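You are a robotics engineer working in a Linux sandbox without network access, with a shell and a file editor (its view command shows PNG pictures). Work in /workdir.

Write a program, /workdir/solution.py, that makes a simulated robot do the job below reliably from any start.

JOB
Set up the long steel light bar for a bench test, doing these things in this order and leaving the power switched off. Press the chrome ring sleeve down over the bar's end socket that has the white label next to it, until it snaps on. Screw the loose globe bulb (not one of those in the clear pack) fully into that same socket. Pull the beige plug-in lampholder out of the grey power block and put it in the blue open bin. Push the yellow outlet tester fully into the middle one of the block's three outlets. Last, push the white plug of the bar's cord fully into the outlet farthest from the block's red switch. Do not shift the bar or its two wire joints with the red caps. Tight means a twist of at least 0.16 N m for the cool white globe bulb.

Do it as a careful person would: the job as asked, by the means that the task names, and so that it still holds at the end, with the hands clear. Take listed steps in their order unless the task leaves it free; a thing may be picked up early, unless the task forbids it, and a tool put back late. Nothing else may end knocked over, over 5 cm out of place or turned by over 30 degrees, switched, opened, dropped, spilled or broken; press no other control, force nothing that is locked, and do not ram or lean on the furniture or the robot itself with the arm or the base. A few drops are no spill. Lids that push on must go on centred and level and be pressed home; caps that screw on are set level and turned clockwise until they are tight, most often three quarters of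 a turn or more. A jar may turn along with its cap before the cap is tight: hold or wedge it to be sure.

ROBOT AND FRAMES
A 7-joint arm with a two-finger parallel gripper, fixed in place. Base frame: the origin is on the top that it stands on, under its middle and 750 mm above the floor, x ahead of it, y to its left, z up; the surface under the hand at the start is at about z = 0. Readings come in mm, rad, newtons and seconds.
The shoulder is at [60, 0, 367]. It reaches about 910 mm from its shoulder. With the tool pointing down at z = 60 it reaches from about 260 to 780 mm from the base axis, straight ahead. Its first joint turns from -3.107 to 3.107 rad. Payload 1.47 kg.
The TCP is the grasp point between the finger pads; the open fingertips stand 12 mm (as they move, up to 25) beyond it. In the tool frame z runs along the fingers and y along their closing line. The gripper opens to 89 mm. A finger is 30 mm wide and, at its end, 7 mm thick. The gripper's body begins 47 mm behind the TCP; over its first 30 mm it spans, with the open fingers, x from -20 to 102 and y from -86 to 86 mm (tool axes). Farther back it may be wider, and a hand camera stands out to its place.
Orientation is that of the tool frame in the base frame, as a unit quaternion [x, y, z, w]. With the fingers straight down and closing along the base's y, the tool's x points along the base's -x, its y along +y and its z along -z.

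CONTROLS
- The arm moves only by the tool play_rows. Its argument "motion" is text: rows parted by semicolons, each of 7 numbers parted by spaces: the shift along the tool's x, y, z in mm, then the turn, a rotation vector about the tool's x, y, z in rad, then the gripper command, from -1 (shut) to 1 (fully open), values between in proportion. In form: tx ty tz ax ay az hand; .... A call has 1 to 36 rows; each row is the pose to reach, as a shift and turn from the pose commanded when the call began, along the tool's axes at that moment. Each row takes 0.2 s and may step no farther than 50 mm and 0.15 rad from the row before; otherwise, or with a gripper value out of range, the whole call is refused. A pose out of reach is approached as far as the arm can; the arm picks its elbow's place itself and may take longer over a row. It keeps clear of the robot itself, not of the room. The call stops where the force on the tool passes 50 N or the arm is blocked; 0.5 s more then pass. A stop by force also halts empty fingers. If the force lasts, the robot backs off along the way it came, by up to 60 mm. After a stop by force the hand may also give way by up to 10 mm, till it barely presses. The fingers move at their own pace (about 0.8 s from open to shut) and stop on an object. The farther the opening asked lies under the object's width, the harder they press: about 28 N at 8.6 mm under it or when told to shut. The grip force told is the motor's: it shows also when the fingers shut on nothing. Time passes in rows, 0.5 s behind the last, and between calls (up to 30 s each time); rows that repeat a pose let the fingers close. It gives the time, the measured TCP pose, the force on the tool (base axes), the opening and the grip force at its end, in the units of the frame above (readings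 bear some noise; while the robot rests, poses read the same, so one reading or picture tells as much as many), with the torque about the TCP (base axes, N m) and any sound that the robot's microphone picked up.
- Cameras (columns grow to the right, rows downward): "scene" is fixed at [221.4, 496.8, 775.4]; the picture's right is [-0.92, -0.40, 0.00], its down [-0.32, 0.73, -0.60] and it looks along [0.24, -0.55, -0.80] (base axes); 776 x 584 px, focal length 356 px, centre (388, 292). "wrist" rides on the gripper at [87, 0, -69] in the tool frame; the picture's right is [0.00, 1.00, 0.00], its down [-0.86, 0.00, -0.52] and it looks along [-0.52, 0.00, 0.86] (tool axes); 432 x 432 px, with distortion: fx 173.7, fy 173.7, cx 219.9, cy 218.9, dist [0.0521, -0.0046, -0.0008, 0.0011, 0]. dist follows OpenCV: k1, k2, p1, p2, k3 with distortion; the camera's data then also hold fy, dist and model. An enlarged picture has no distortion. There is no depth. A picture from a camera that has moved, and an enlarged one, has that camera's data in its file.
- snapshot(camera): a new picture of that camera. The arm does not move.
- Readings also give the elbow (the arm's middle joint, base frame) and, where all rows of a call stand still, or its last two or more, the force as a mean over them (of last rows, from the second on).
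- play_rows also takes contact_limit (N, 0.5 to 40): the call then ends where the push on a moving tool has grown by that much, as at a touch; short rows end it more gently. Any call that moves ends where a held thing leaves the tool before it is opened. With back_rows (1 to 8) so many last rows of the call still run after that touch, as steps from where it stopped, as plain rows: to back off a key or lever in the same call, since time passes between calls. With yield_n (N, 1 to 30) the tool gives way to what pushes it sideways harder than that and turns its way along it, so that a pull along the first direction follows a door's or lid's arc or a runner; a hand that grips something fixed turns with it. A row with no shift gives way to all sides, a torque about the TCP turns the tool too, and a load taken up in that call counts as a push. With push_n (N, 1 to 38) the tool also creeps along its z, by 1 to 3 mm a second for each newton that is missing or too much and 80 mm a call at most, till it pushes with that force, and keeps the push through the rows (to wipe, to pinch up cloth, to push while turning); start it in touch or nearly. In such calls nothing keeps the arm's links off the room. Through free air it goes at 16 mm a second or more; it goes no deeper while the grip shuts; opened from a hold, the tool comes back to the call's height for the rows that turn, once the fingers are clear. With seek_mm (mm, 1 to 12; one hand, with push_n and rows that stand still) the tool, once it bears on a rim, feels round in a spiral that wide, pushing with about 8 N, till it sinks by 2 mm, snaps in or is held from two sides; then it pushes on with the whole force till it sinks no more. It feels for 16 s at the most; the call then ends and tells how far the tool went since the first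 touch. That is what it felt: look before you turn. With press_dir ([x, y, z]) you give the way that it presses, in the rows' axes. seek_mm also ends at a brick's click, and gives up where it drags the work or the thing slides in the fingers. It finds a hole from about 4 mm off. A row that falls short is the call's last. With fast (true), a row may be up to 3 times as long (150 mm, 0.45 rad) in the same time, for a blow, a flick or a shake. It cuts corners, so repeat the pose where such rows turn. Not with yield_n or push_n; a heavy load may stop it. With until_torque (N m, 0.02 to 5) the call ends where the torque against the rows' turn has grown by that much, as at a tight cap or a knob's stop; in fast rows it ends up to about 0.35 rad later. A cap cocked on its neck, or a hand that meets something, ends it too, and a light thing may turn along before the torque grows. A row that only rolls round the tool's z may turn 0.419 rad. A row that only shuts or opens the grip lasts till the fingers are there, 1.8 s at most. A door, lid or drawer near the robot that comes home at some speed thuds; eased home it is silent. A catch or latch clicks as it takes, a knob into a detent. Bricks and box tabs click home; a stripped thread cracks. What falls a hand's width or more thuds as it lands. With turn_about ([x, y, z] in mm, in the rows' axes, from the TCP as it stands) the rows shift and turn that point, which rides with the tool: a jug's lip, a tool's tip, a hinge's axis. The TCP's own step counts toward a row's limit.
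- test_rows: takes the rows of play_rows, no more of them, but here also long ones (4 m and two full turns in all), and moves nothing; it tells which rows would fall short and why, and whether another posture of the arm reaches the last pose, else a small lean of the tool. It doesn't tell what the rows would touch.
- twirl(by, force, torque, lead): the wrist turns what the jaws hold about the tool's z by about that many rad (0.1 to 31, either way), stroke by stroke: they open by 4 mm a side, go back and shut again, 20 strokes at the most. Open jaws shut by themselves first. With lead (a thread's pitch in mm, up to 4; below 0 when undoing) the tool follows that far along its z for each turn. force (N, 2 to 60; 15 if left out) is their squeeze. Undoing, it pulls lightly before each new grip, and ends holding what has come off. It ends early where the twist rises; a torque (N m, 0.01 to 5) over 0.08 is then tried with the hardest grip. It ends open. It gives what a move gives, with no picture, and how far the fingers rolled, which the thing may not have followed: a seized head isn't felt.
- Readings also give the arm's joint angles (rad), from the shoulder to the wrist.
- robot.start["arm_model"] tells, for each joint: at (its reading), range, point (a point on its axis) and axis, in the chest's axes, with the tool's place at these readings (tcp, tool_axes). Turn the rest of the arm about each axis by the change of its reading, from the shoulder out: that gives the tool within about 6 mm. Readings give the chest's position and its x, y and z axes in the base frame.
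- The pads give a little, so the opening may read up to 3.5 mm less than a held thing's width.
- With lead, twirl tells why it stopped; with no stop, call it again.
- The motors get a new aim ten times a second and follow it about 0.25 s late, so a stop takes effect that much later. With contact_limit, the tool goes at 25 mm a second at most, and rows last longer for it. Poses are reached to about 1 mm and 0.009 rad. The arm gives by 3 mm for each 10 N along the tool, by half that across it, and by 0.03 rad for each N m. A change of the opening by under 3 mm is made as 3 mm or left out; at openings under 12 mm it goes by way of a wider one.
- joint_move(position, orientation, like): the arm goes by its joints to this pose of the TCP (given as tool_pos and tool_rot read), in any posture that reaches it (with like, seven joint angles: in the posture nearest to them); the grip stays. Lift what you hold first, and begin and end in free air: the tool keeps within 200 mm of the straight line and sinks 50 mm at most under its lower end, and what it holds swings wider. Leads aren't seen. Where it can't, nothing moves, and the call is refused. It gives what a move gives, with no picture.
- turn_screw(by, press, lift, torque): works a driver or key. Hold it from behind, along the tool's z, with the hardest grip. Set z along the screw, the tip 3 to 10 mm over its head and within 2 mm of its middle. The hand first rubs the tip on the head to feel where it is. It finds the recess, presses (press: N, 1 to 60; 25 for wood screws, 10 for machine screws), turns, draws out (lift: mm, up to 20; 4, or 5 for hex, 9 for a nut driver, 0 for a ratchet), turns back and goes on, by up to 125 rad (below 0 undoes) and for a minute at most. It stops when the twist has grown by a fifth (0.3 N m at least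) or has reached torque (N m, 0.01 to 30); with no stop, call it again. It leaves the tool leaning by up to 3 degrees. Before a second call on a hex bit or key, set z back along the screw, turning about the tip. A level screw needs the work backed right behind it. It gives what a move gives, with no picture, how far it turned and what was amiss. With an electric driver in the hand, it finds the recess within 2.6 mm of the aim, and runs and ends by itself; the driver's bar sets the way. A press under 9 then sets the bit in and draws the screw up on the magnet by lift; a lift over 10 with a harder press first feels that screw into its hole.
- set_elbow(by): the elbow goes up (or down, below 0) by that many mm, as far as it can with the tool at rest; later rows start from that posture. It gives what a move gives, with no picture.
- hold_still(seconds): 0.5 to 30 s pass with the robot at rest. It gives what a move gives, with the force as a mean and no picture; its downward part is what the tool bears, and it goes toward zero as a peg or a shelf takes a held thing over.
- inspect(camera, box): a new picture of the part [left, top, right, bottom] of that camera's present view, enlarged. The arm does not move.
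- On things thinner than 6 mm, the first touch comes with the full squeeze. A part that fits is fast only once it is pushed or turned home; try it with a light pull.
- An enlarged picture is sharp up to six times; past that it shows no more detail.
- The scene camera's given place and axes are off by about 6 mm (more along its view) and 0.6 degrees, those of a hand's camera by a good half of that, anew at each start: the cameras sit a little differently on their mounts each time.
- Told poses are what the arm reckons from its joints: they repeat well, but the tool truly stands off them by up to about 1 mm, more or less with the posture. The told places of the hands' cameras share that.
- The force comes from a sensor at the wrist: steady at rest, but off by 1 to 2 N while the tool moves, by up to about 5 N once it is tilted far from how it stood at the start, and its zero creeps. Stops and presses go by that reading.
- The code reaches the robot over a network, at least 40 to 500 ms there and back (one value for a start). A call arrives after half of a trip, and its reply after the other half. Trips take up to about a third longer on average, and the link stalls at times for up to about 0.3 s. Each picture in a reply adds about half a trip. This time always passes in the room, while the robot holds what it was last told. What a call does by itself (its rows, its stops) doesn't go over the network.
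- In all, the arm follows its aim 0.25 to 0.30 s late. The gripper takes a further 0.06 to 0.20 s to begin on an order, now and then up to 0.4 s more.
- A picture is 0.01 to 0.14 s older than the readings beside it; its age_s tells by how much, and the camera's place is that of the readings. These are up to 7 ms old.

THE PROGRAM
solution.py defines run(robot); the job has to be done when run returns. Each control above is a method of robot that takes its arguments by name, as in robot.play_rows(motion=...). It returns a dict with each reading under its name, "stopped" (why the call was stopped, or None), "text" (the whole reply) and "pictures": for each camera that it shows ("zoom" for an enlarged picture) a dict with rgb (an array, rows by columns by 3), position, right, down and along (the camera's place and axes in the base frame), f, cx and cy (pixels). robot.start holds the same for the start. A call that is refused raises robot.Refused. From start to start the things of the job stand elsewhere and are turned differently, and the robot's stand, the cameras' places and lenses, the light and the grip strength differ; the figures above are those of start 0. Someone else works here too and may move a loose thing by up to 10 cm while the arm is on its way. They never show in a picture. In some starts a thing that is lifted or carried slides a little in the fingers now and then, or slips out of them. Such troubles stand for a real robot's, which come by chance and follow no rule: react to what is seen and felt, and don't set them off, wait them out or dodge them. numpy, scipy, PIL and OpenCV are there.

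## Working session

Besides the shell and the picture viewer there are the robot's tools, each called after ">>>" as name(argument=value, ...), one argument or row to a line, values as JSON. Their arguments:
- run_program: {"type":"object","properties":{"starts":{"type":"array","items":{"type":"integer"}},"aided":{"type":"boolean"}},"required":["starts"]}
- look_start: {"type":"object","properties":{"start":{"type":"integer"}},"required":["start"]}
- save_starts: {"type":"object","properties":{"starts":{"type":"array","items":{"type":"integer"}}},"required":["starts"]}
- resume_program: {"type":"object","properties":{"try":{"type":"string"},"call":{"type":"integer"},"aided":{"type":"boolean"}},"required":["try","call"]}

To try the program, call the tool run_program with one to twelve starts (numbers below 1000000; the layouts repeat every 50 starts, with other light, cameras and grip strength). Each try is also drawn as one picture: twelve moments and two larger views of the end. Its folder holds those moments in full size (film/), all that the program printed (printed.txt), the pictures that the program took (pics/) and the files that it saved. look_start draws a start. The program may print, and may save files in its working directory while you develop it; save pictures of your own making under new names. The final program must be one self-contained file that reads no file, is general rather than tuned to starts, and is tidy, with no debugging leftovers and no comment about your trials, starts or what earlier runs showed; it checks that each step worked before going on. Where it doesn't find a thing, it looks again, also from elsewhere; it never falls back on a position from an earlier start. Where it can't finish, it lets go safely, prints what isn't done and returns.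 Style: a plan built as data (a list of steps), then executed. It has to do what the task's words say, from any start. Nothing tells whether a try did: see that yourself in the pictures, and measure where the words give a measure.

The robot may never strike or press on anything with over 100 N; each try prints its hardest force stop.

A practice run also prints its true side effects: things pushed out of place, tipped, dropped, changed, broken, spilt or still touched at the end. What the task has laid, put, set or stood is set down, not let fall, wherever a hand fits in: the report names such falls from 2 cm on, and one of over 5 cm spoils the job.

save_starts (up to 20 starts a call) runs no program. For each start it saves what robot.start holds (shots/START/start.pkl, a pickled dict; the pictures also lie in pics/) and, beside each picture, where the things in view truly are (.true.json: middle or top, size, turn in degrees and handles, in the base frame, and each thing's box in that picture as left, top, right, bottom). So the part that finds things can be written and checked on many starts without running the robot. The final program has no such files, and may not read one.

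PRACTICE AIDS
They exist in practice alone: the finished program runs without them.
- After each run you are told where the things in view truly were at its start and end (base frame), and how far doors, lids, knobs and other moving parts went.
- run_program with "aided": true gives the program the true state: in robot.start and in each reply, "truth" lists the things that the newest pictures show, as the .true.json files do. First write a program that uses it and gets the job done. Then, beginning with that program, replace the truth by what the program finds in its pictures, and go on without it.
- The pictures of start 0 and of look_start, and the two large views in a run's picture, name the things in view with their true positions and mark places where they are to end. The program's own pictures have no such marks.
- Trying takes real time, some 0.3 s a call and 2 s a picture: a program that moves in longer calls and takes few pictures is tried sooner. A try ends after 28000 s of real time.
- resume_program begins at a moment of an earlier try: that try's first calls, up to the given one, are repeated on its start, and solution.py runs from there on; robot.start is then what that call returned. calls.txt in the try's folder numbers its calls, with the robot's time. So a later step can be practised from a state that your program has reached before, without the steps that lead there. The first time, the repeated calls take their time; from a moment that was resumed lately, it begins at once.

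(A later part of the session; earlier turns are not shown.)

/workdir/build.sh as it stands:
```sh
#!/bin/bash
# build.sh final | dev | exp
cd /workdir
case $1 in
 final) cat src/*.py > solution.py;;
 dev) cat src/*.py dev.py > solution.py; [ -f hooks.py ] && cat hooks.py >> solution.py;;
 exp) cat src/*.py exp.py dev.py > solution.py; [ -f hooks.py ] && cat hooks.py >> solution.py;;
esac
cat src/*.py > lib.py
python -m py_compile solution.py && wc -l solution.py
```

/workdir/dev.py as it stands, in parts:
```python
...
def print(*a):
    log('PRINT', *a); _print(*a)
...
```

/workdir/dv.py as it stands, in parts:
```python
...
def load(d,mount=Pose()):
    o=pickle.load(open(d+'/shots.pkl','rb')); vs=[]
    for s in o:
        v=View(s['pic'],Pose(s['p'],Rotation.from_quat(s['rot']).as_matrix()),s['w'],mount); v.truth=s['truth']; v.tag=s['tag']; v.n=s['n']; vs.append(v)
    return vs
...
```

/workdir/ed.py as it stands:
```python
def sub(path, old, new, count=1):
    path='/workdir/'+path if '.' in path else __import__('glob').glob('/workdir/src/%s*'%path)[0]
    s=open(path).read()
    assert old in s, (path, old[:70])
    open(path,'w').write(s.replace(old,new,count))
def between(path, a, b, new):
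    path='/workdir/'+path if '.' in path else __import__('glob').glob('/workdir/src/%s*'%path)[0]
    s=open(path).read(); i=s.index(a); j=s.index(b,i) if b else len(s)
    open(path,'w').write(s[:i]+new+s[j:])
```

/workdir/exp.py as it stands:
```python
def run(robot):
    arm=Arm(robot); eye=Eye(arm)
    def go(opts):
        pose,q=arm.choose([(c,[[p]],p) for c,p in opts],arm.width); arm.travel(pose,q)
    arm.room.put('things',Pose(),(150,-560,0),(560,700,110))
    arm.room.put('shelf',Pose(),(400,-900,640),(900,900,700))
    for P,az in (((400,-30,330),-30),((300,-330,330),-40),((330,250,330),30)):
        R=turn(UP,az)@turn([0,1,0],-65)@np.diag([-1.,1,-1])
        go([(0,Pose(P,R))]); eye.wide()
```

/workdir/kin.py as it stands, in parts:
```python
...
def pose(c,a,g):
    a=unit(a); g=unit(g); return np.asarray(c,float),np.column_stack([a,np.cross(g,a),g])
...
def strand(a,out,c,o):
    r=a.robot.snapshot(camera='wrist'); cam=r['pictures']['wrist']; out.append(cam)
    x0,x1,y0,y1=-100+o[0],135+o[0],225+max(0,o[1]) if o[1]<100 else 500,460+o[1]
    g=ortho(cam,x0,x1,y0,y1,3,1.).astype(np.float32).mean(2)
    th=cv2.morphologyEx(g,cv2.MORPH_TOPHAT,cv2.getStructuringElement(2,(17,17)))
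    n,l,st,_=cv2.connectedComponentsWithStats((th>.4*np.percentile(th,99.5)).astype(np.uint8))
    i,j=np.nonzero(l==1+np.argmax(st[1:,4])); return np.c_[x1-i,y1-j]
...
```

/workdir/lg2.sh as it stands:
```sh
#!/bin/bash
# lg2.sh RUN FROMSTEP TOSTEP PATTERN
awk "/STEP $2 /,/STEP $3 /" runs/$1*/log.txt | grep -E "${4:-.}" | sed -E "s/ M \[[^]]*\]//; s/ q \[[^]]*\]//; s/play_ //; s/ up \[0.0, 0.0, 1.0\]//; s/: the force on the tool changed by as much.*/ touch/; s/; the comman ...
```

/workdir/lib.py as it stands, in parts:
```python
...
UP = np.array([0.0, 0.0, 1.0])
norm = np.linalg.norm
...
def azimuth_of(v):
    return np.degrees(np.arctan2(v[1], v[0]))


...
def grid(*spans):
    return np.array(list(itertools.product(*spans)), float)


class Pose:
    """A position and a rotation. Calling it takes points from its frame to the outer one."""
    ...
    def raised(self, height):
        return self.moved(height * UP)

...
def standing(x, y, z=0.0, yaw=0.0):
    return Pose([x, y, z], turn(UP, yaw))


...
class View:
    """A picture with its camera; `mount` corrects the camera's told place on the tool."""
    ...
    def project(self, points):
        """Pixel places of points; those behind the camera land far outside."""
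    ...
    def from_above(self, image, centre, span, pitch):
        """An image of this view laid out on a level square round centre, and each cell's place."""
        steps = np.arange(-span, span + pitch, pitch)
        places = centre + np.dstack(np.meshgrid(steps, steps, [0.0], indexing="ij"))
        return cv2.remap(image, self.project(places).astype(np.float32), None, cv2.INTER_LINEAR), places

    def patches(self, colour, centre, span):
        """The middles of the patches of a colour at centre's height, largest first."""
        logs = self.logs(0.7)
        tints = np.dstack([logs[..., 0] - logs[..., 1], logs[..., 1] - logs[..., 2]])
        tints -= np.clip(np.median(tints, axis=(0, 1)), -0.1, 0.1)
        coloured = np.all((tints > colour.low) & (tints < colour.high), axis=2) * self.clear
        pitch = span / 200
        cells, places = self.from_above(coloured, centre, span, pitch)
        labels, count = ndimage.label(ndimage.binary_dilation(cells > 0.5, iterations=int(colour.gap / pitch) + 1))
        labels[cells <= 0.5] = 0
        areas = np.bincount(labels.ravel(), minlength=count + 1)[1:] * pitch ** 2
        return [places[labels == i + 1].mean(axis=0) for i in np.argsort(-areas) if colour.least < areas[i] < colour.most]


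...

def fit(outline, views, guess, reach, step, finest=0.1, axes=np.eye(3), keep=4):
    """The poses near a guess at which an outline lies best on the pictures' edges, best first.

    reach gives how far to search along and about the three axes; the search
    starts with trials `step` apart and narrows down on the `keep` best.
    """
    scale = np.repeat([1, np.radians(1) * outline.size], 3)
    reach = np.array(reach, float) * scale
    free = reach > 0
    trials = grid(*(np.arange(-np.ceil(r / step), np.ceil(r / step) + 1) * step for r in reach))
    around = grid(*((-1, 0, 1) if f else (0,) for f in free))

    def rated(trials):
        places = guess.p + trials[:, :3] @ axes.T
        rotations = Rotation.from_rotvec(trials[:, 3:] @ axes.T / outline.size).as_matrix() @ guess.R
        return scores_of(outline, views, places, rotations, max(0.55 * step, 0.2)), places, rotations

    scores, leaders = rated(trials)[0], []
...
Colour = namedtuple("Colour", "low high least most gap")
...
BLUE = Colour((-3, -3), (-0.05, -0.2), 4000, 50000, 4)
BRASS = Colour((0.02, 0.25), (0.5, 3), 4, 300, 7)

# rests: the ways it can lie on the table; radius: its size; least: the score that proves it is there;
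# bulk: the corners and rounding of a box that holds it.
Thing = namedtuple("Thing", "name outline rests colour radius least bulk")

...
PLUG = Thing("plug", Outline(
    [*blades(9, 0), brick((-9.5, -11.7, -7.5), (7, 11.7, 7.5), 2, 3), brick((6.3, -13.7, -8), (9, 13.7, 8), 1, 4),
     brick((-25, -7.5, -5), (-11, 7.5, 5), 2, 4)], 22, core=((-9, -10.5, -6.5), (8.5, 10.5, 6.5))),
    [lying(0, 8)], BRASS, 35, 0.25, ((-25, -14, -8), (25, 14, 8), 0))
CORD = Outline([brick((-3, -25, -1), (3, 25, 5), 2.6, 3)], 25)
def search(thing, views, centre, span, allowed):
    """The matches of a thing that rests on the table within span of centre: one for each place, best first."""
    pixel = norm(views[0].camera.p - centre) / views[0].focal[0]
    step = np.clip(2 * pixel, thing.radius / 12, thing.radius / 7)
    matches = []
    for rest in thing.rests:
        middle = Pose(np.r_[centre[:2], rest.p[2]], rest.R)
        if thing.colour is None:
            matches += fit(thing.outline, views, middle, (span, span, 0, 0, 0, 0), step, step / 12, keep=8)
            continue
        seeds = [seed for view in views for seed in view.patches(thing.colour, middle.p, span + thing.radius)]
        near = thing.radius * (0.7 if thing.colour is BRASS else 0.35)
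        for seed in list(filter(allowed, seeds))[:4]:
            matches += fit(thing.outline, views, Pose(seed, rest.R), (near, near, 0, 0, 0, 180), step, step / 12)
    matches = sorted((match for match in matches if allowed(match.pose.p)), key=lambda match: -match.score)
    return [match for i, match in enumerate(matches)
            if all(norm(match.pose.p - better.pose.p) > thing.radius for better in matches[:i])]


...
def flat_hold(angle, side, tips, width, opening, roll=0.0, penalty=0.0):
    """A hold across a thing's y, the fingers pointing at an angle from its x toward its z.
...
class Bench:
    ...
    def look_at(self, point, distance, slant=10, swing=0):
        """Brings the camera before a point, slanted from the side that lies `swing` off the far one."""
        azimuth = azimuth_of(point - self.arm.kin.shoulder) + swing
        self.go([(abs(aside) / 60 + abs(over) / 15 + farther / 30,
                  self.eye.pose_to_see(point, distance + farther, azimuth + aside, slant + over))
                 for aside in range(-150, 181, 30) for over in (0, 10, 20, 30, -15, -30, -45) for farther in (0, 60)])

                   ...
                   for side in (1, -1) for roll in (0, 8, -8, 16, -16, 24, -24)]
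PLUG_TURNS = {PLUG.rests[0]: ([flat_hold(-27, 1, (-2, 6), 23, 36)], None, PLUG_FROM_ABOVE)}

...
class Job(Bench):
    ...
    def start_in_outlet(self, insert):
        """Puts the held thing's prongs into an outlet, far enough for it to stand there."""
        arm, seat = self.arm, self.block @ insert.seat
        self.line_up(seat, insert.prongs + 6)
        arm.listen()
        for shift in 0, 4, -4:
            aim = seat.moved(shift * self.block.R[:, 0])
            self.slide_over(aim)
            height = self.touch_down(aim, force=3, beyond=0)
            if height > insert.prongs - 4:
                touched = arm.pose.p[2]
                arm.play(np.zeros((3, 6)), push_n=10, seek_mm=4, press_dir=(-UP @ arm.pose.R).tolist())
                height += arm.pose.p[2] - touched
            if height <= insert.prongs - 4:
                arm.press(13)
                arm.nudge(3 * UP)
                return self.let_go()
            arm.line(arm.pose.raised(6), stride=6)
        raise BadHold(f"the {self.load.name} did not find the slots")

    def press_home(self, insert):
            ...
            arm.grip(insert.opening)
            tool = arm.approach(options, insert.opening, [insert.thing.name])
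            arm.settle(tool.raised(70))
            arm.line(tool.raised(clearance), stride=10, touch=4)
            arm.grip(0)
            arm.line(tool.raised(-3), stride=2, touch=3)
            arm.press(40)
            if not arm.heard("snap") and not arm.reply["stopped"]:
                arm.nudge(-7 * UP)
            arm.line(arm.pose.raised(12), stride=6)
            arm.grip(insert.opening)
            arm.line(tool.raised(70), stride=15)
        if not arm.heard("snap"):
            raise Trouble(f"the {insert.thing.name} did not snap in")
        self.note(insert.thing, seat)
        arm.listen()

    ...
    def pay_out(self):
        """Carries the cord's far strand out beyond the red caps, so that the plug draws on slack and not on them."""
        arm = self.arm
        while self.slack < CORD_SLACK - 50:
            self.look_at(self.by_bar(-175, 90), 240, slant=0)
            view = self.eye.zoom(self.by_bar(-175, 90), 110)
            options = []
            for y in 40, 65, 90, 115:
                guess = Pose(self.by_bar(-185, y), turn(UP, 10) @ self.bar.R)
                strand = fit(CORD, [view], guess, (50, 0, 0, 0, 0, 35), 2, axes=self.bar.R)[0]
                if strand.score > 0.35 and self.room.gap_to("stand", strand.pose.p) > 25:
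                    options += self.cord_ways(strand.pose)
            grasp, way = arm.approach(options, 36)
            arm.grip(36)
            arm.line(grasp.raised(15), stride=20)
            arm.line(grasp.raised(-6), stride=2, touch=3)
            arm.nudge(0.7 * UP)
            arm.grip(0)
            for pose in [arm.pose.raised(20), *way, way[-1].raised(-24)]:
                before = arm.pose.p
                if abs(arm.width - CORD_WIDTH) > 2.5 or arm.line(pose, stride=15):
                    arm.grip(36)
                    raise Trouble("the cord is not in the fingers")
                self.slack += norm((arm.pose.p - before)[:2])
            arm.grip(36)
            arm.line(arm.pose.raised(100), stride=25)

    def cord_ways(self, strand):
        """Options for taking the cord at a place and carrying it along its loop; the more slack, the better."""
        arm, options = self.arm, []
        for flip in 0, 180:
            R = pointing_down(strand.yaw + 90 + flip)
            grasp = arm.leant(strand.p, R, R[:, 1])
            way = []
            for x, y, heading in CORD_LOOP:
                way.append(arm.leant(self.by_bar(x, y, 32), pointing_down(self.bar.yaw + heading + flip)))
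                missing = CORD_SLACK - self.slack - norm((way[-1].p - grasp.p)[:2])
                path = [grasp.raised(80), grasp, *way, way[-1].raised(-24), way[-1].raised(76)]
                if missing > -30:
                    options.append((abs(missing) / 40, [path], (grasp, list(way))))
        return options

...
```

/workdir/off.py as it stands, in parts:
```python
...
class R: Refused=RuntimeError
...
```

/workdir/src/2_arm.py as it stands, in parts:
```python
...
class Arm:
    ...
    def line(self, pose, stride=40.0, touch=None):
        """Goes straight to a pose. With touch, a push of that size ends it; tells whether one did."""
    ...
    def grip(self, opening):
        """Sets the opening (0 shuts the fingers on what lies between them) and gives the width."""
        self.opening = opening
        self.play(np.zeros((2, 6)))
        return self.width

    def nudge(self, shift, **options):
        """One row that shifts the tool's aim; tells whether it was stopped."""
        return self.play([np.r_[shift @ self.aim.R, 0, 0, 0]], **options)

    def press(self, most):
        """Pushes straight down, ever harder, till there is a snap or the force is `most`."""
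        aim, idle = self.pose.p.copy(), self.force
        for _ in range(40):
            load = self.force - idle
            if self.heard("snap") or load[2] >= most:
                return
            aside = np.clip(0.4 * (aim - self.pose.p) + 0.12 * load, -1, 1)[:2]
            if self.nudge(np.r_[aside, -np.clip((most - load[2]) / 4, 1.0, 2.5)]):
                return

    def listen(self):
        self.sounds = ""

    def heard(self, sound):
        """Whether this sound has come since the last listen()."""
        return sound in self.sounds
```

View /workdir/v/s.png

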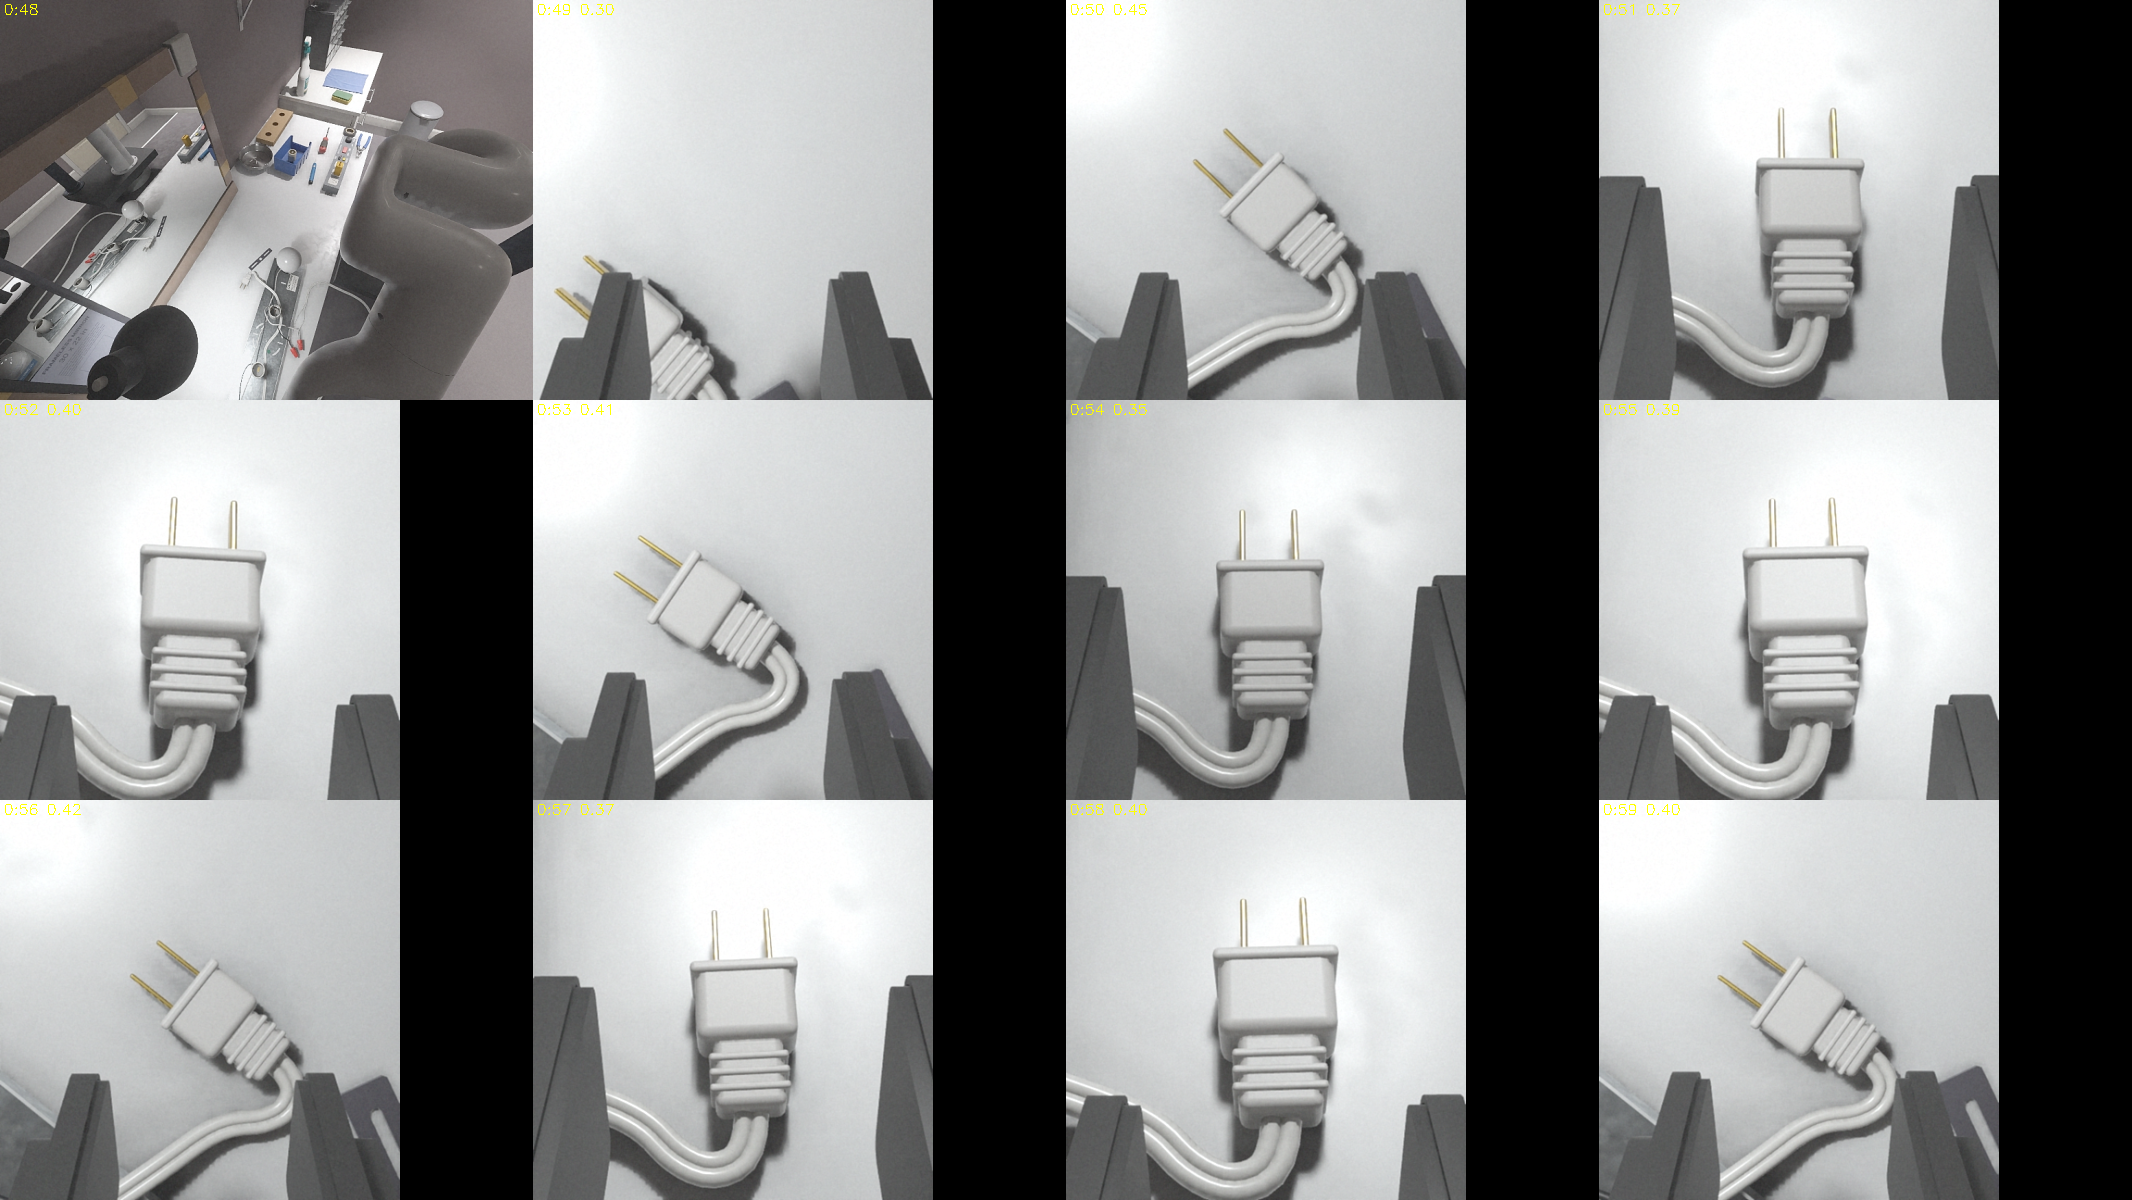

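```bash
cd /workdir && for s in 0 9; do grep CAPS runs/055_start$s/log.txt | uniq | tail -4; done; W=125 ./lg2.sh 055_start0 10 11 "pick>line|pick>grip|lift|carry" | head -30 | tail -24; W=125 ./lg2.sh 055_start9 8 9 "SEE|PRINT|REFUS|slow" | head -30;  W=125 ./lg2.sh 055_start9 10 11 "SEE|PRINT|REFUS|slow|press_home|HELD"
```

```text
   CAPS [('white', [-81.0, 193.0]), ('black', [-64.0, 218.0])]
   CAPS [('white', [-80.0, 194.0])]
   CAPS [('black', [-65.0, 218.0]), ('white', [-80.0, 194.0])]
   CAPS [('white', [-86.0, 190.0])]
   CAPS [('white', [-86.0, 190.0]), ('black', [-70.0, 216.0])]
   CAPS [('white', [-84.0, 191.0]), ('black', [-71.0, 216.0])]
   CAPS [('black', [-71.0, 216.0]), ('white', [-84.0, 191.0])]
#368 plug_in>make_ready>pick>grip t562 [385.2 240.3 108. ] F [-1.5 0.5 -0.3] w 35.5 
#370 plug_in>make_ready>pick>line t563 [383.3 240.6 47.8] F [-1.7 0.5 -0.3] w 35.5 
#373 plug_in>make_ready>pick>line t567 [379.2 280.8 29.5] F [-0.7 0.6 1.6] w 35.5 ["stopped in row 7 touch
#374 plug_in>make_ready>pick>line t568 [384.3 240.9 46.4] F [-2. 0.8 -0.2] w 35.5 
#383 plug_in>make_ready>pick>grip t580 [379.4 237.9 108. ] F [-1.1 0.5 -0.3] w 35.5 
#385 plug_in>make_ready>pick>line t582 [381.4 238.6 48. ] F [-1.8 0.5 -0.1] w 35.5 
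#388 plug_in>make_ready>pick>line t586 [378.8 278.5 29.1] F [-2. -0.1 2.3] w 35.9 ["stopped in row 7 touch
#389 plug_in>make_ready>pick>line t587 [379.9 237.8 46.9] F [-1.8 0.9 -0.2] w 35.5 
#398 plug_in>make_ready>pick>grip t600 [380.4 238.4 107.8] F [-1.5 0.7 -0.1] w 35.5 
#400 plug_in>make_ready>pick>line t601 [382. 238. 47.5] F [-1.3 0.9 -0.2] w 35.5 
#403 plug_in>make_ready>pick>line t605 [377.3 281.4 27.8] F [-1.8 1.5 2.3] w 35.9 ["stopped in row 7 touch
#404 plug_in>make_ready>pick>line t606 [382.5 238.6 47.3] F [-1.7 0.7 -0.7] w 35.5 
#413 plug_in>make_ready>pick>grip t619 [380.9 237.6 108.3] F [-1.8 0.6 -0.5] w 35.5 
#415 plug_in>make_ready>pick>line t620 [382.2 238.8 47.5] F [-1.3 0.3 -0.5] w 35.5 
#418 plug_in>make_ready>pick>line t624 [377.2 283.3 24.9] F [-1.2 1.1 -0.2] w 35.5 
#419 plug_in>make_ready>pick>grip t626 [376.7 283.4 25.4] F [-2.2 0.9 1.1] w 23.0 
#420 plug_in>make_ready>lift>line t627 [376.7 283.2 95.4] F [-1.9 1.1 -1. ] w 23.0 
#421 joint plug_in>carry>approach>travel t629 [376.5 282.5 155.4] F [-2.1 0.8 -0.6] w 23.0 
#422 joint plug_in>carry>approach>travel t630 [446.5 293.7 177.7] F [-1.2 0.7 -1. ] w 23.0 
#423 joint plug_in>carry>approach>travel t631 [461.5 245.6 201.8] F [-0.2 0.5 -0.6] w 23.0 
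#424 joint plug_in>carry>approach>travel t633 [403.4 168.8 203.4] F [-0.5 0.6 -0.2] w 23.0 
#425 joint plug_in>carry>approach>travel t635 [393.2 -59.3 186.6] F [ 0.3 0.1 -0.9] w 22.6 
#426 joint plug_in>carry>approach>travel t636 [ 256.4 -194.6 203. ] F [-0.9 0.4 -0.4] w 23.0 
#427 joint plug_in>carry>approach>travel t638 [ 256.9 -195. 142.9] F [-1.2 0.3 -0.7] w 23.0 
 SEE PLUG none
 SEE PLUG none
 SEE PLUG none
 SEE PLUG 0.24 [206.6 414.7 8. ] yaw 124 TRUE [([21, 370, 8], -91, 92)]
 SEE PLUG 0.42 [210.3 391.8 8. ] yaw -154 TRUE [([21, 370, 8], -91, 92)]
 SEE PLUG 0.26 [213.3 373.8 8. ] yaw -85 TRUE [([21, 370, 8], -91, 92)]
PRINT While trying to bring the plug across the bar: there is no way to reach it.
 SEE PLUG 0.20 [208.8 392.4 8. ] yaw -158 TRUE [([21, 370, 8], -91, 92)]
 SEE PLUG 0.16 [242.2 420.9 8. ] yaw -101 TRUE [([21, 370, 8], -91, 92)]
 SEE PLUG none
 SEE PLUG 0.24 [193.2 408.2 8. ] yaw 116 TRUE [([21, 370, 8], -91, 92)]
 SEE PLUG 0.23 [210.3 373.2 8. ] yaw 137 TRUE [([21, 370, 8], -91, 92)]
 SEE PLUG 0.25 [217.5 386.2 8. ] yaw -131 TRUE [([21, 370, 8], -91, 92)]
 SEE PLUG 0.21 [209.7 392. 8. ] yaw -157 TRUE [([21, 370, 8], -91, 92)]
 SEE PLUG 0.19 [242.6 421.5 8. ] yaw -100 TRUE [([21, 370, 8], -91, 92)]
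 SEE PLUG none
 SEE PLUG none
 SEE PLUG none
 SEE PLUG none
 SEE PLUG none
PRINT While trying to bring the plug across the bar: the plug is not to be found.
 SEE PLUG 0.21 [208.3 392.4 8. ] yaw -158 TRUE [([21, 370, 8], -91, 92)]
 SEE PLUG 0.17 [241.9 420.9 8. ] yaw -101 TRUE [([21, 370, 8], -91, 92)]
 SEE PLUG none
 SEE PLUG 0.28 [198.1 426.3 8. ] yaw 102 TRUE [([21, 370, 8], -91, 92)]
 SEE PLUG 0.35 [189.1 418.5 8. ] yaw -67 TRUE [([21, 370, 8], -91, 92)]
PRINT While trying to bring the plug across the bar: there is no way to reach it.
 SEE PLUG 0.25 [242.1 379.6 8. ] yaw 121 TRUE [([21, 370, 8], -91, 92)]
 SEE PLUG 0.28 [198.3 403. 8. ] yaw -154 TRUE [([21, 370, 8], -91, 92)]
 SEE PLUG 0.23 [ 16.1 366.2 8. ] yaw -179 TRUE [([21, 370, 8], -91, 92)]
 SEE PLUG 0.52 [349. 344.6 8. ] yaw 95 TRUE [([348, 344, 8], 7, 90)]
 SEE PLUG 0.48 [347.6 344.5 8. ] yaw 96 TRUE [([348, 344, 8], 7, 90)]
 SEE PLUG 0.39 [346.7 344.5 8. ] yaw 95 TRUE [([348, 344, 8], 7, 90)]
 SEE PLUG 0.40 [346.8 345.4 8. ] yaw 95 TRUE [([348, 344, 8], 7, 90)]
PRINT Looking again: the fingers met something on the way to the plug.
 SEE PLUG 0.41 [338.3 358.8 8. ] yaw 113 TRUE [([338, 358, 8], 21, 90)]
 SEE PLUG 0.35 [337.6 357.8 8. ] yaw 110 TRUE [([338, 358, 8], 21, 90)]
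 SEE PLUG 0.37 [338.1 359.7 8. ] yaw 112 TRUE [([338, 358, 8], 21, 90)]
 SEE PLUG 0.37 [ 189.3 -144.2 84. ] yaw 0 up [-1, 0, 0] TRUE [([190, -144, 82], -89, 2)]
 SEE PLUG 0.45 [ 189. -144.2 81.9] yaw 180 up [-0.98, 0, -0.19] TRUE [([190, -144, 82], -89, 2)]
 HELD plug world error of new held [ 1. -0.1 0.1] tilt 2 SLID [-0.9 0. 0.8] deg 11.2
#469 plug_in>press_home>grip t763 [ 214.4 -143.6 188.7] F [-0.1 -0.7 0.1] w 30.0 
#470 joint plug_in>press_home>approach>travel t765 [ 190.3 -154.6 166.3] F [-0.2 -0.5 0.2] w 30.0 
#471 plug_in>press_home>line t768 [ 189.7 -154. 105.9] F [-0.2 -0.7 0.4] w 30.0 
#472 plug_in>press_home>grip t770 [ 189.7 -153.9 105.9] F [ 0. -0.7 0.5] w 10.4 
#473 plug_in>press_home>line t771 [ 189.9 -154.4 105.7] F [ 0.2 -2.4 0.4] w 10.4 ["stopped in row 2 touch
#474 plug_in>press_home>press>nudge t772 [ 189.9 -155. 105.4] F [-0.8 -0.6 6.8] w 10.4 
#475 plug_in>press_home>press>nudge t773 [ 190.5 -155.2 104.5] F [-1.6 -1.4 11.3] w 10.4 
#476 plug_in>press_home>press>nudge t774 [ 190.7 -156.2 103.3] F [ 0.1 -1.3 15.9] w 10.8 
#477 plug_in>press_home>press>nudge t775 [ 191. -155.9 101.3] F [ 0.3 -2.6 15.7] w 10.8 
#478 plug_in>press_home>press>nudge t776 [ 190.8 -156. 98.7] F [-1.1 -2.7 20.2] w 10.8 ['heard: snap']
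#479 plug_in>press_home>line t777 [ 190.7 -155.1 109. ] F [-0.8 1.6 -6. ] w 10.0 
#480 plug_in>press_home>grip t779 [ 190.8 -155.5 109. ] F [-0.6 -0.5 0.4] w 29.6 
#481 plug_in>press_home>line t781 [ 190.2 -154.4 166.7] F [ 0. -0.8 0.3] w 29.6 
```

```bash
cd /workdir && W=110 ./lg2.sh 055_start9 8 9 "SEE|PRINT|pic " | sed -E 's/TRUE.*//' | awk '/pic/{printf "\n%s %s ", $3, substr($4,length($4)-12)} !/pic/{printf "%s", $0}' | cut -c1-150; python sp.py 055_start9 46,47,48,49,50,51,52,53 4 330
```

```text
42 tch>find>zoom  SEE PLUG none
43 tch>find>zoom  SEE PLUG none
44 tch>find>zoom  SEE PLUG none
45 tch>find>zoom  SEE PLUG 0.24 [206.6 414.7 8. ] yaw 124 
46 >examine>zoom  SEE PLUG 0.42 [210.3 391.8 8. ] yaw -154 
47 >examine>zoom  SEE PLUG 0.26 [213.3 373.8 8. ] yaw -85 PRINT While trying to bring the plug across the bar: there is no way to reach it.
48 >examine>zoom  SEE PLUG 0.20 [208.8 392.4 8. ] yaw -158  SEE PLUG 0.16 [242.2 420.9 8. ] yaw -101 
49 tch>find>zoom  SEE PLUG none
50 tch>find>zoom  SEE PLUG 0.24 [193.2 408.2 8. ] yaw 116  SEE PLUG 0.23 [210.3 373.2 8. ] yaw 137 
51 >examine>zoom  SEE PLUG 0.25 [217.5 386.2 8. ] yaw -131 
52 >examine>zoom  SEE PLUG 0.21 [209.7 392. 8. ] yaw -157  SEE PLUG 0.19 [242.6 421.5 8. ] yaw -100 
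53 tch>find>zoom  SEE PLUG none
54 tch>find>zoom  SEE PLUG none
55 tch>find>zoom  SEE PLUG none
56 tch>find>zoom  SEE PLUG none
57 tch>find>zoom  SEE PLUG nonePRINT While trying to bring the plug across the bar: the plug is not to be found.
58 >examine>zoom  SEE PLUG 0.21 [208.3 392.4 8. ] yaw -158  SEE PLUG 0.17 [241.9 420.9 8. ] yaw -101 
59 tch>find>zoom  SEE PLUG none
60 tch>find>zoom  SEE PLUG 0.28 [198.1 426.3 8. ] yaw 102 
61 >examine>zoom  SEE PLUG 0.35 [189.1 418.5 8. ] yaw -67 PRINT While trying to bring the plug across the bar: there is no way to reach it.
62 >examine>zoom  SEE PLUG 0.25 [242.1 379.6 8. ] yaw 121 
63 >examine>zoom  SEE PLUG 0.28 [198.3 403. 8. ] yaw -154 
64 tch>find>zoom  SEE PLUG 0.23 [ 16.1 366.2 8. ] yaw -179  SEE PLUG 0.21 [ 50.9 392.8 8. ] yaw 3 
65 >examine>zoom  SEE PLUG 0.41 [ 20.9 370.8 8. ] yaw -0 
66 ck>track>zoom  SEE PLUG 0.39 [ 21.2 370.6 8. ] yaw -1 
67 ck>track>zoom  SEE PLUG 0.38 [ 20.8 370.6 8. ] yaw -0 
68  
```

```bash
cd /workdir && python sp.py 055_start9 42,46,61,64,65,66 3 400
```

```text
(no output)
```

View /workdir/v/s.png

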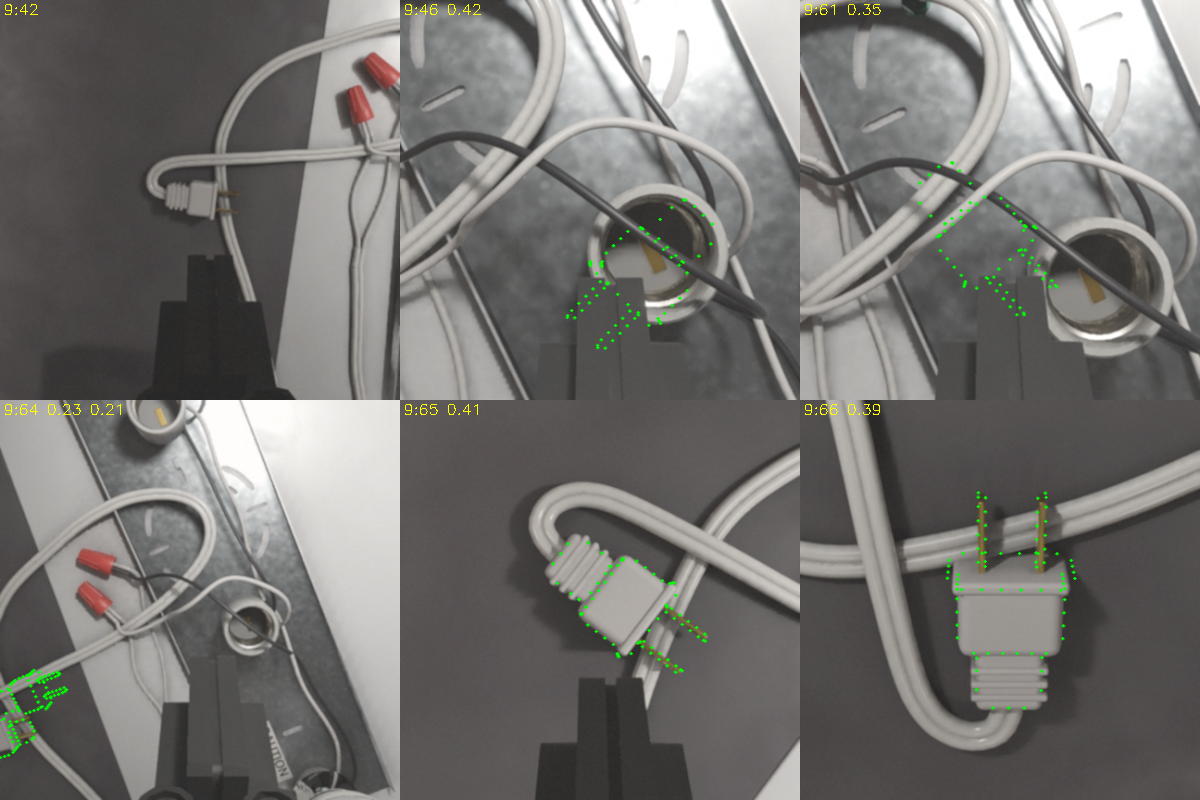

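```bash
cd /workdir && cat > pt.py <<'E'
import pickle,sys,glob,cv2,numpy as np,lib
from lib import *
np.set_printoptions(precision=2,suppress=True,linewidth=200)
def views(run,pat):
    import re
    for d in sorted(glob.glob('runs/'+run+'*')):
        try: o=pickle.load(open(d+'/shots.pkl','rb'))
        except Exception: continue
        for i,s in enumerate(o):
            if re.search(pat,s['tag']) and s['pic']['rgb'].shape[0]==s['pic']['rgb'].shape[1]:
                yield d[5:],i,s,View(s['pic'],Pose(s['p'],Rotation.from_quat(s['rot']).as_matrix()),s['w'],Pose(*s.get('mount',())))
def true(s,name):
    t=[x for x in s['truth'] or [] if x['name']==name and 'centre' in x]; return t[0] if t else None
if __name__=='__main__':
  for d,i,s,v in views('055','cross_bar'):
    t=true(s,'extension cord plug')
    if not t: continue
    P=standing(*t['centre'],t['yaw']+90)
    logs=v.logs(0.7); tints=np.dstack([logs[...,0]-logs[...,1],logs[...,1]-logs[...,2]]); med=np.median(tints,axis=(0,1)); tints-=med
    px=v.project(P(grid(range(9,26,1),range(-10,11),(0,3)))).round().astype(int)
    if px.min()<0 or px.max()>=len(tints): continue
    T=tints[px[:,1],px[:,0]]; k=np.argsort(-T[:,1])[:20]
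    print(d,i,s['tag'][-14:],v.rgb.shape[0],'mm/px %.2f'%(norm(v.camera.p-P.p)/v.focal[0]),'med',med,'blade',T[k].mean(0),'noise',1.48*np.median(np.abs(tints),axis=(0,1)),'rgb',v.rgb[px[k[0],1],px[k[0],0]])
E
python pt.py
```

```text
055_start0 42 etch>find>zoom 432 mm/px 0.63 med [ 0.02 -0.01] blade [0.09 0.34] noise [0.02 0.02] rgb [93 80 52]
055_start0 43 d>examine>zoom 432 mm/px 0.28 med [ 0.02 -0.01] blade [0.13 0.52] noise [0.02 0.02] rgb [83 69 30]
055_start0 44 ick>track>zoom 432 mm/px 0.21 med [ 0.02 -0.01] blade [0.15 0.61] noise [0.02 0.02] rgb [110  87  35]
055_start0 45 ick>track>zoom 432 mm/px 0.18 med [ 0.02 -0.  ] blade [0.15 0.64] noise [0.02 0.02] rgb [131 109  45]
055_start9 42 etch>find>zoom 432 mm/px 0.64 med [0.04 0.01] blade [0.08 0.25] noise [0.02 0.01] rgb [55 47 31]
055_start9 43 etch>find>zoom 432 mm/px 0.65 med [0.04 0.01] blade [0.1  0.25] noise [0.02 0.01] rgb [63 54 37]
055_start9 53 etch>find>zoom 432 mm/px 0.65 med [0.04 0.01] blade [0.09 0.25] noise [0.02 0.01] rgb [59 50 34]
055_start9 64 etch>find>zoom 432 mm/px 0.77 med [0.01 0.01] blade [0.14 0.39] noise [0.01 0.01] rgb [90 74 42]
055_start9 65 d>examine>zoom 432 mm/px 0.28 med [0.05 0.  ] blade [0.12 0.44] noise [0.01 0.01] rgb [94 76 41]
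055_start9 66 ick>track>zoom 432 mm/px 0.21 med [0.05 0.01] blade [0.14 0.57] noise [0.01 0.02] rgb [111  89  42]
055_start9 67 ick>track>zoom 432 mm/px 0.19 med [0.04 0.01] blade [0.15 0.6 ] noise [0.02 0.02] rgb [128 103  47]
```

```bash
cd /workdir && python - <<'E'
from ed import *
between('2','    def press(self, most','    def listen','''    def press(self, most):
        """Pushes straight down, ever harder, till there is a snap or the force is `most`.

        The arm bends aside under the load, so its aim is led the other way.
        """
        place, idle = self.pose.p.copy(), self.force[2]
        for _ in range(60):
            load, bend = self.force[2] - idle, self.aim.p - self.pose.p
            if self.heard("snap") or load >= most:
                return
            step = np.clip((most - load) / 4, 1.0, 1.5)
            aside = place - self.pose.p + step * bend / max(-bend[2], 3)
            if self.nudge(np.r_[np.clip(aside[:2], -2, 2), -step]):
                return

    def add_load(self, share):
        """Changes the present push by a share of itself."""
        self.nudge(share * (self.aim.p - self.pose.p))

''')
sub('6','''                arm.nudge(-7 * UP)
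            arm.line(arm.pose.raised(12), stride=6)
            arm.grip(insert.opening)
''','''                arm.add_load(0.55)
            arm.add_load(-1)
            arm.grip(insert.opening)
''')
sub('6','''                arm.nudge(3 * UP)
''','''                arm.add_load(-0.8)
''')
sub('6','flat_hold(-27, 1, (-2, 6), 23, 36)','flat_hold(-31, 1, (4.5, 9.5), 23, 34)')
sub('6','''                    options += self.cord_ways(strand.pose)''','''                    options += self.cord_ways(strand.pose, abs(y - 55) / 40)''')
sub('6','def cord_ways(self, strand):','def cord_ways(self, strand, penalty):')
sub('6','options.append((abs(missing) / 40, [path]','options.append((penalty + abs(missing) / 40, [path]')
between('3','    def patches(self','        pitch = span / 200','''    def coloured(self, colour):
        """1 where the picture has a colour."""
        logs = self.logs(0.7)
        tints = np.dstack([logs[..., 0] - logs[..., 1], logs[..., 1] - logs[..., 2]])
        tints -= np.clip(np.median(tints, axis=(0, 1)), -0.1, 0.1)
        return np.all((tints > colour.low) & (tints < colour.high), axis=2) * self.clear

    def shows(self, colour, points):
        """Whether most of these points have a colour."""
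        near = cv2.dilate(self.coloured(colour), np.ones((3, 3)))
        return cv2.remap(near, self.project(points[None]).astype(np.float32), None, cv2.INTER_LINEAR).mean() > 0.6

    def patches(self, colour, centre, span):
        """The middles of the patches of a colour at centre's height, largest first."""
''')
sub('3','self.from_above(coloured, centre','self.from_above(self.coloured(colour), centre')
sub('3','def fit(outline, views, guess, reach, step, finest=0.1, axes=np.eye(3), keep=4):','def fit(outline, views, guess, reach, step, finest=0.1, axes=np.eye(3), keep=4, pivot=np.zeros(3)):')
sub('3','''    reach gives how far to search along and about the three axes; the search
    starts with trials `step` apart and narrows down on the `keep` best.''','''    reach gives how far to search along and about the three axes, which meet in the thing's
    point `pivot`. The search starts with trials `step` apart and narrows down on the `keep` best.''')
sub('3','''        places = guess.p + trials[:, :3] @ axes.T
        rotations = Rotation.from_rotvec(trials[:, 3:] @ axes.T / outline.size).as_matrix() @ guess.R
''','''        rotations = Rotation.from_rotvec(trials[:, 3:] @ axes.T / outline.size).as_matrix() @ guess.R
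        places = guess(pivot) + trials[:, :3] @ axes.T - rotations @ pivot
''')
sub('4','BRASS = Colour((0.02, 0.25), (0.5, 3), 4, 300, 7)','BRASS = Colour((0.0, 0.13), (0.4, 3), 3, 300, 7)')
sub('4','''# bulk: the corners and rounding of a box that holds it.
Thing = namedtuple("Thing", "name outline rests colour radius least bulk")''','''# bulk: the corners and rounding of a box that holds it; marks: points of it that have its colour.
Thing = namedtuple("Thing", "name outline rests colour radius least bulk marks", defaults=[np.zeros((1, 3))])''')
sub('4','BRASS, 35, 0.25, ((-25, -14, -8), (25, 14, 8), 0))','BRASS, 35, 0.25, ((-25, -14, -8), (25, 14, 8), 0), grid(range(12, 24, 2), (-6.35, 6.35), [0]))')
between('4','        near = thing.radius * (0.7','    matches = sorted(','''        near, pivot = 0.35 * thing.radius, thing.marks.mean(axis=0)
        for seed in list(filter(allowed, seeds))[:6]:
            guess = Pose(seed - rest.R @ pivot, rest.R)
            for match in fit(thing.outline, views, guess, (near, near, 0, 0, 0, 180), step, step / 12, pivot=pivot):
                if not pivot.any() or views[0].shows(thing.colour, match.pose(thing.marks)):
                    matches.append(match)
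''')
sub('5','''        azimuth = azimuth_of(point - self.arm.kin.shoulder) + swing
''','''        if not self.load and self.arm.opening < 50:
            self.arm.grip(60)
        azimuth = azimuth_of(point - self.arm.kin.shoulder) + swing
''')
E
./build.sh dev; cat > pt2.py <<'E'
from pt import *
import time
for d,i,s,v in views('055','(cross_bar|plug_in).*(find|examine)>zoom'):
    t=true(s,'extension cord plug')
    if i<42: continue
    c=v.camera.p+v.camera.R[:,2]*(8-v.camera.p[2])/v.camera.R[2,2]
    t0=time.time(); m=search(PLUG,[v],c,280 if 'find>zoom' in s['tag'] else 20,lambda p:True)
    print(d,i,s['tag'][-12:],[('%.2f'%x.score,x.pose.p[:2].round().tolist(),round(x.pose.yaw)) for x in m[:3]],t and (t['centre'][:2],t['yaw']+90),'%.1fs'%(time.time()-t0))
E
python pt2.py
```

```text
1750 solution.py
055_start0 42 ch>find>zoom [('0.35', [71.0, 321.0], -1)] ([71.0, 320.0], -1.0) 0.5s
055_start0 43 examine>zoom [('0.43', [71.0, 321.0], -2)] ([71.0, 320.0], -1.0) 0.4s
055_start0 49 examine>zoom [] ([385.0, 300.0], 88.0) 0.5s
055_start0 50 examine>zoom [('0.45', [384.0, 301.0], 87)] ([385.0, 300.0], 88.0) 0.4s
055_start0 53 examine>zoom [('0.41', [376.0, 309.0], 97), ('0.21', [372.0, 344.0], -82)] ([377.0, 308.0], 98.0) 0.4s
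055_start0 56 examine>zoom [('0.42', [375.0, 307.0], 94)] ([376.0, 306.0], 96.0) 0.4s
055_start0 59 examine>zoom [('0.40', [373.0, 306.0], 97)] ([374.0, 306.0], 99.0) 0.5s
055_start0 62 examine>zoom [('0.37', [372.0, 306.0], 98)] ([373.0, 306.0], 100.0) 0.4s
055_start9 42 ch>find>zoom [('0.38', [21.0, 371.0], -1)] ([21.0, 370.0], -1.0) 0.5s
055_start9 43 ch>find>zoom [('0.40', [21.0, 371.0], -2)] ([21.0, 370.0], -1.0) 0.4s
055_start9 44 ch>find>zoom [] ([21.0, 370.0], -1.0) 0.0s
055_start9 45 ch>find>zoom [] ([21.0, 370.0], -1.0) 0.4s
055_start9 46 examine>zoom [] ([21.0, 370.0], -1.0) 0.4s
055_start9 47 examine>zoom [] ([21.0, 370.0], -1.0) 0.5s
055_start9 48 examine>zoom [] ([21.0, 370.0], -1.0) 0.4s
055_start9 49 ch>find>zoom [] ([21.0, 370.0], -1.0) 0.4s
055_start9 50 ch>find>zoom [] ([21.0, 370.0], -1.0) 0.4s
055_start9 51 examine>zoom [] ([21.0, 370.0], -1.0) 0.5s
055_start9 52 examine>zoom [] ([21.0, 370.0], -1.0) 0.5s
055_start9 53 ch>find>zoom [('0.38', [21.0, 371.0], -2)] ([21.0, 370.0], -1.0) 0.4s
055_start9 54 ch>find>zoom [] ([21.0, 370.0], -1.0) 0.0s
055_start9 55 ch>find>zoom [] ([21.0, 370.0], -1.0) 0.0s
055_start9 56 ch>find>zoom [] ([21.0, 370.0], -1.0) 0.0s
055_start9 57 ch>find>zoom [] ([21.0, 370.0], -1.0) 0.8s
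055_start9 58 examine>zoom [] ([21.0, 370.0], -1.0) 0.4s
055_start9 59 ch>find>zoom [] ([21.0, 370.0], -1.0) 0.4s
055_start9 60 ch>find>zoom [] ([21.0, 370.0], -1.0) 0.4s
055_start9 61 examine>zoom [] ([21.0, 370.0], -1.0) 0.5s
055_start9 62 examine>zoom [] ([21.0, 370.0], -1.0) 0.5s
055_start9 63 examine>zoom [] ([21.0, 370.0], -1.0) 0.4s
055_start9 64 ch>find>zoom [] ([21.0, 370.0], -1.0) 1.3s
055_start9 65 examine>zoom [('0.41', [21.0, 371.0], 0)] ([21.0, 370.0], -1.0) 0.5s
055_start9 71 examine>zoom [] ([348.0, 344.0], 97.0) 0.5s
055_start9 72 examine>zoom [('0.48', [349.0, 345.0], 98)] ([348.0, 344.0], 97.0) 0.5s
055_start9 75 examine>zoom [('0.42', [339.0, 358.0], 113), ('0.25', [325.0, 392.0], -68)] ([338.0, 358.0], 111.0) 0.5s
```

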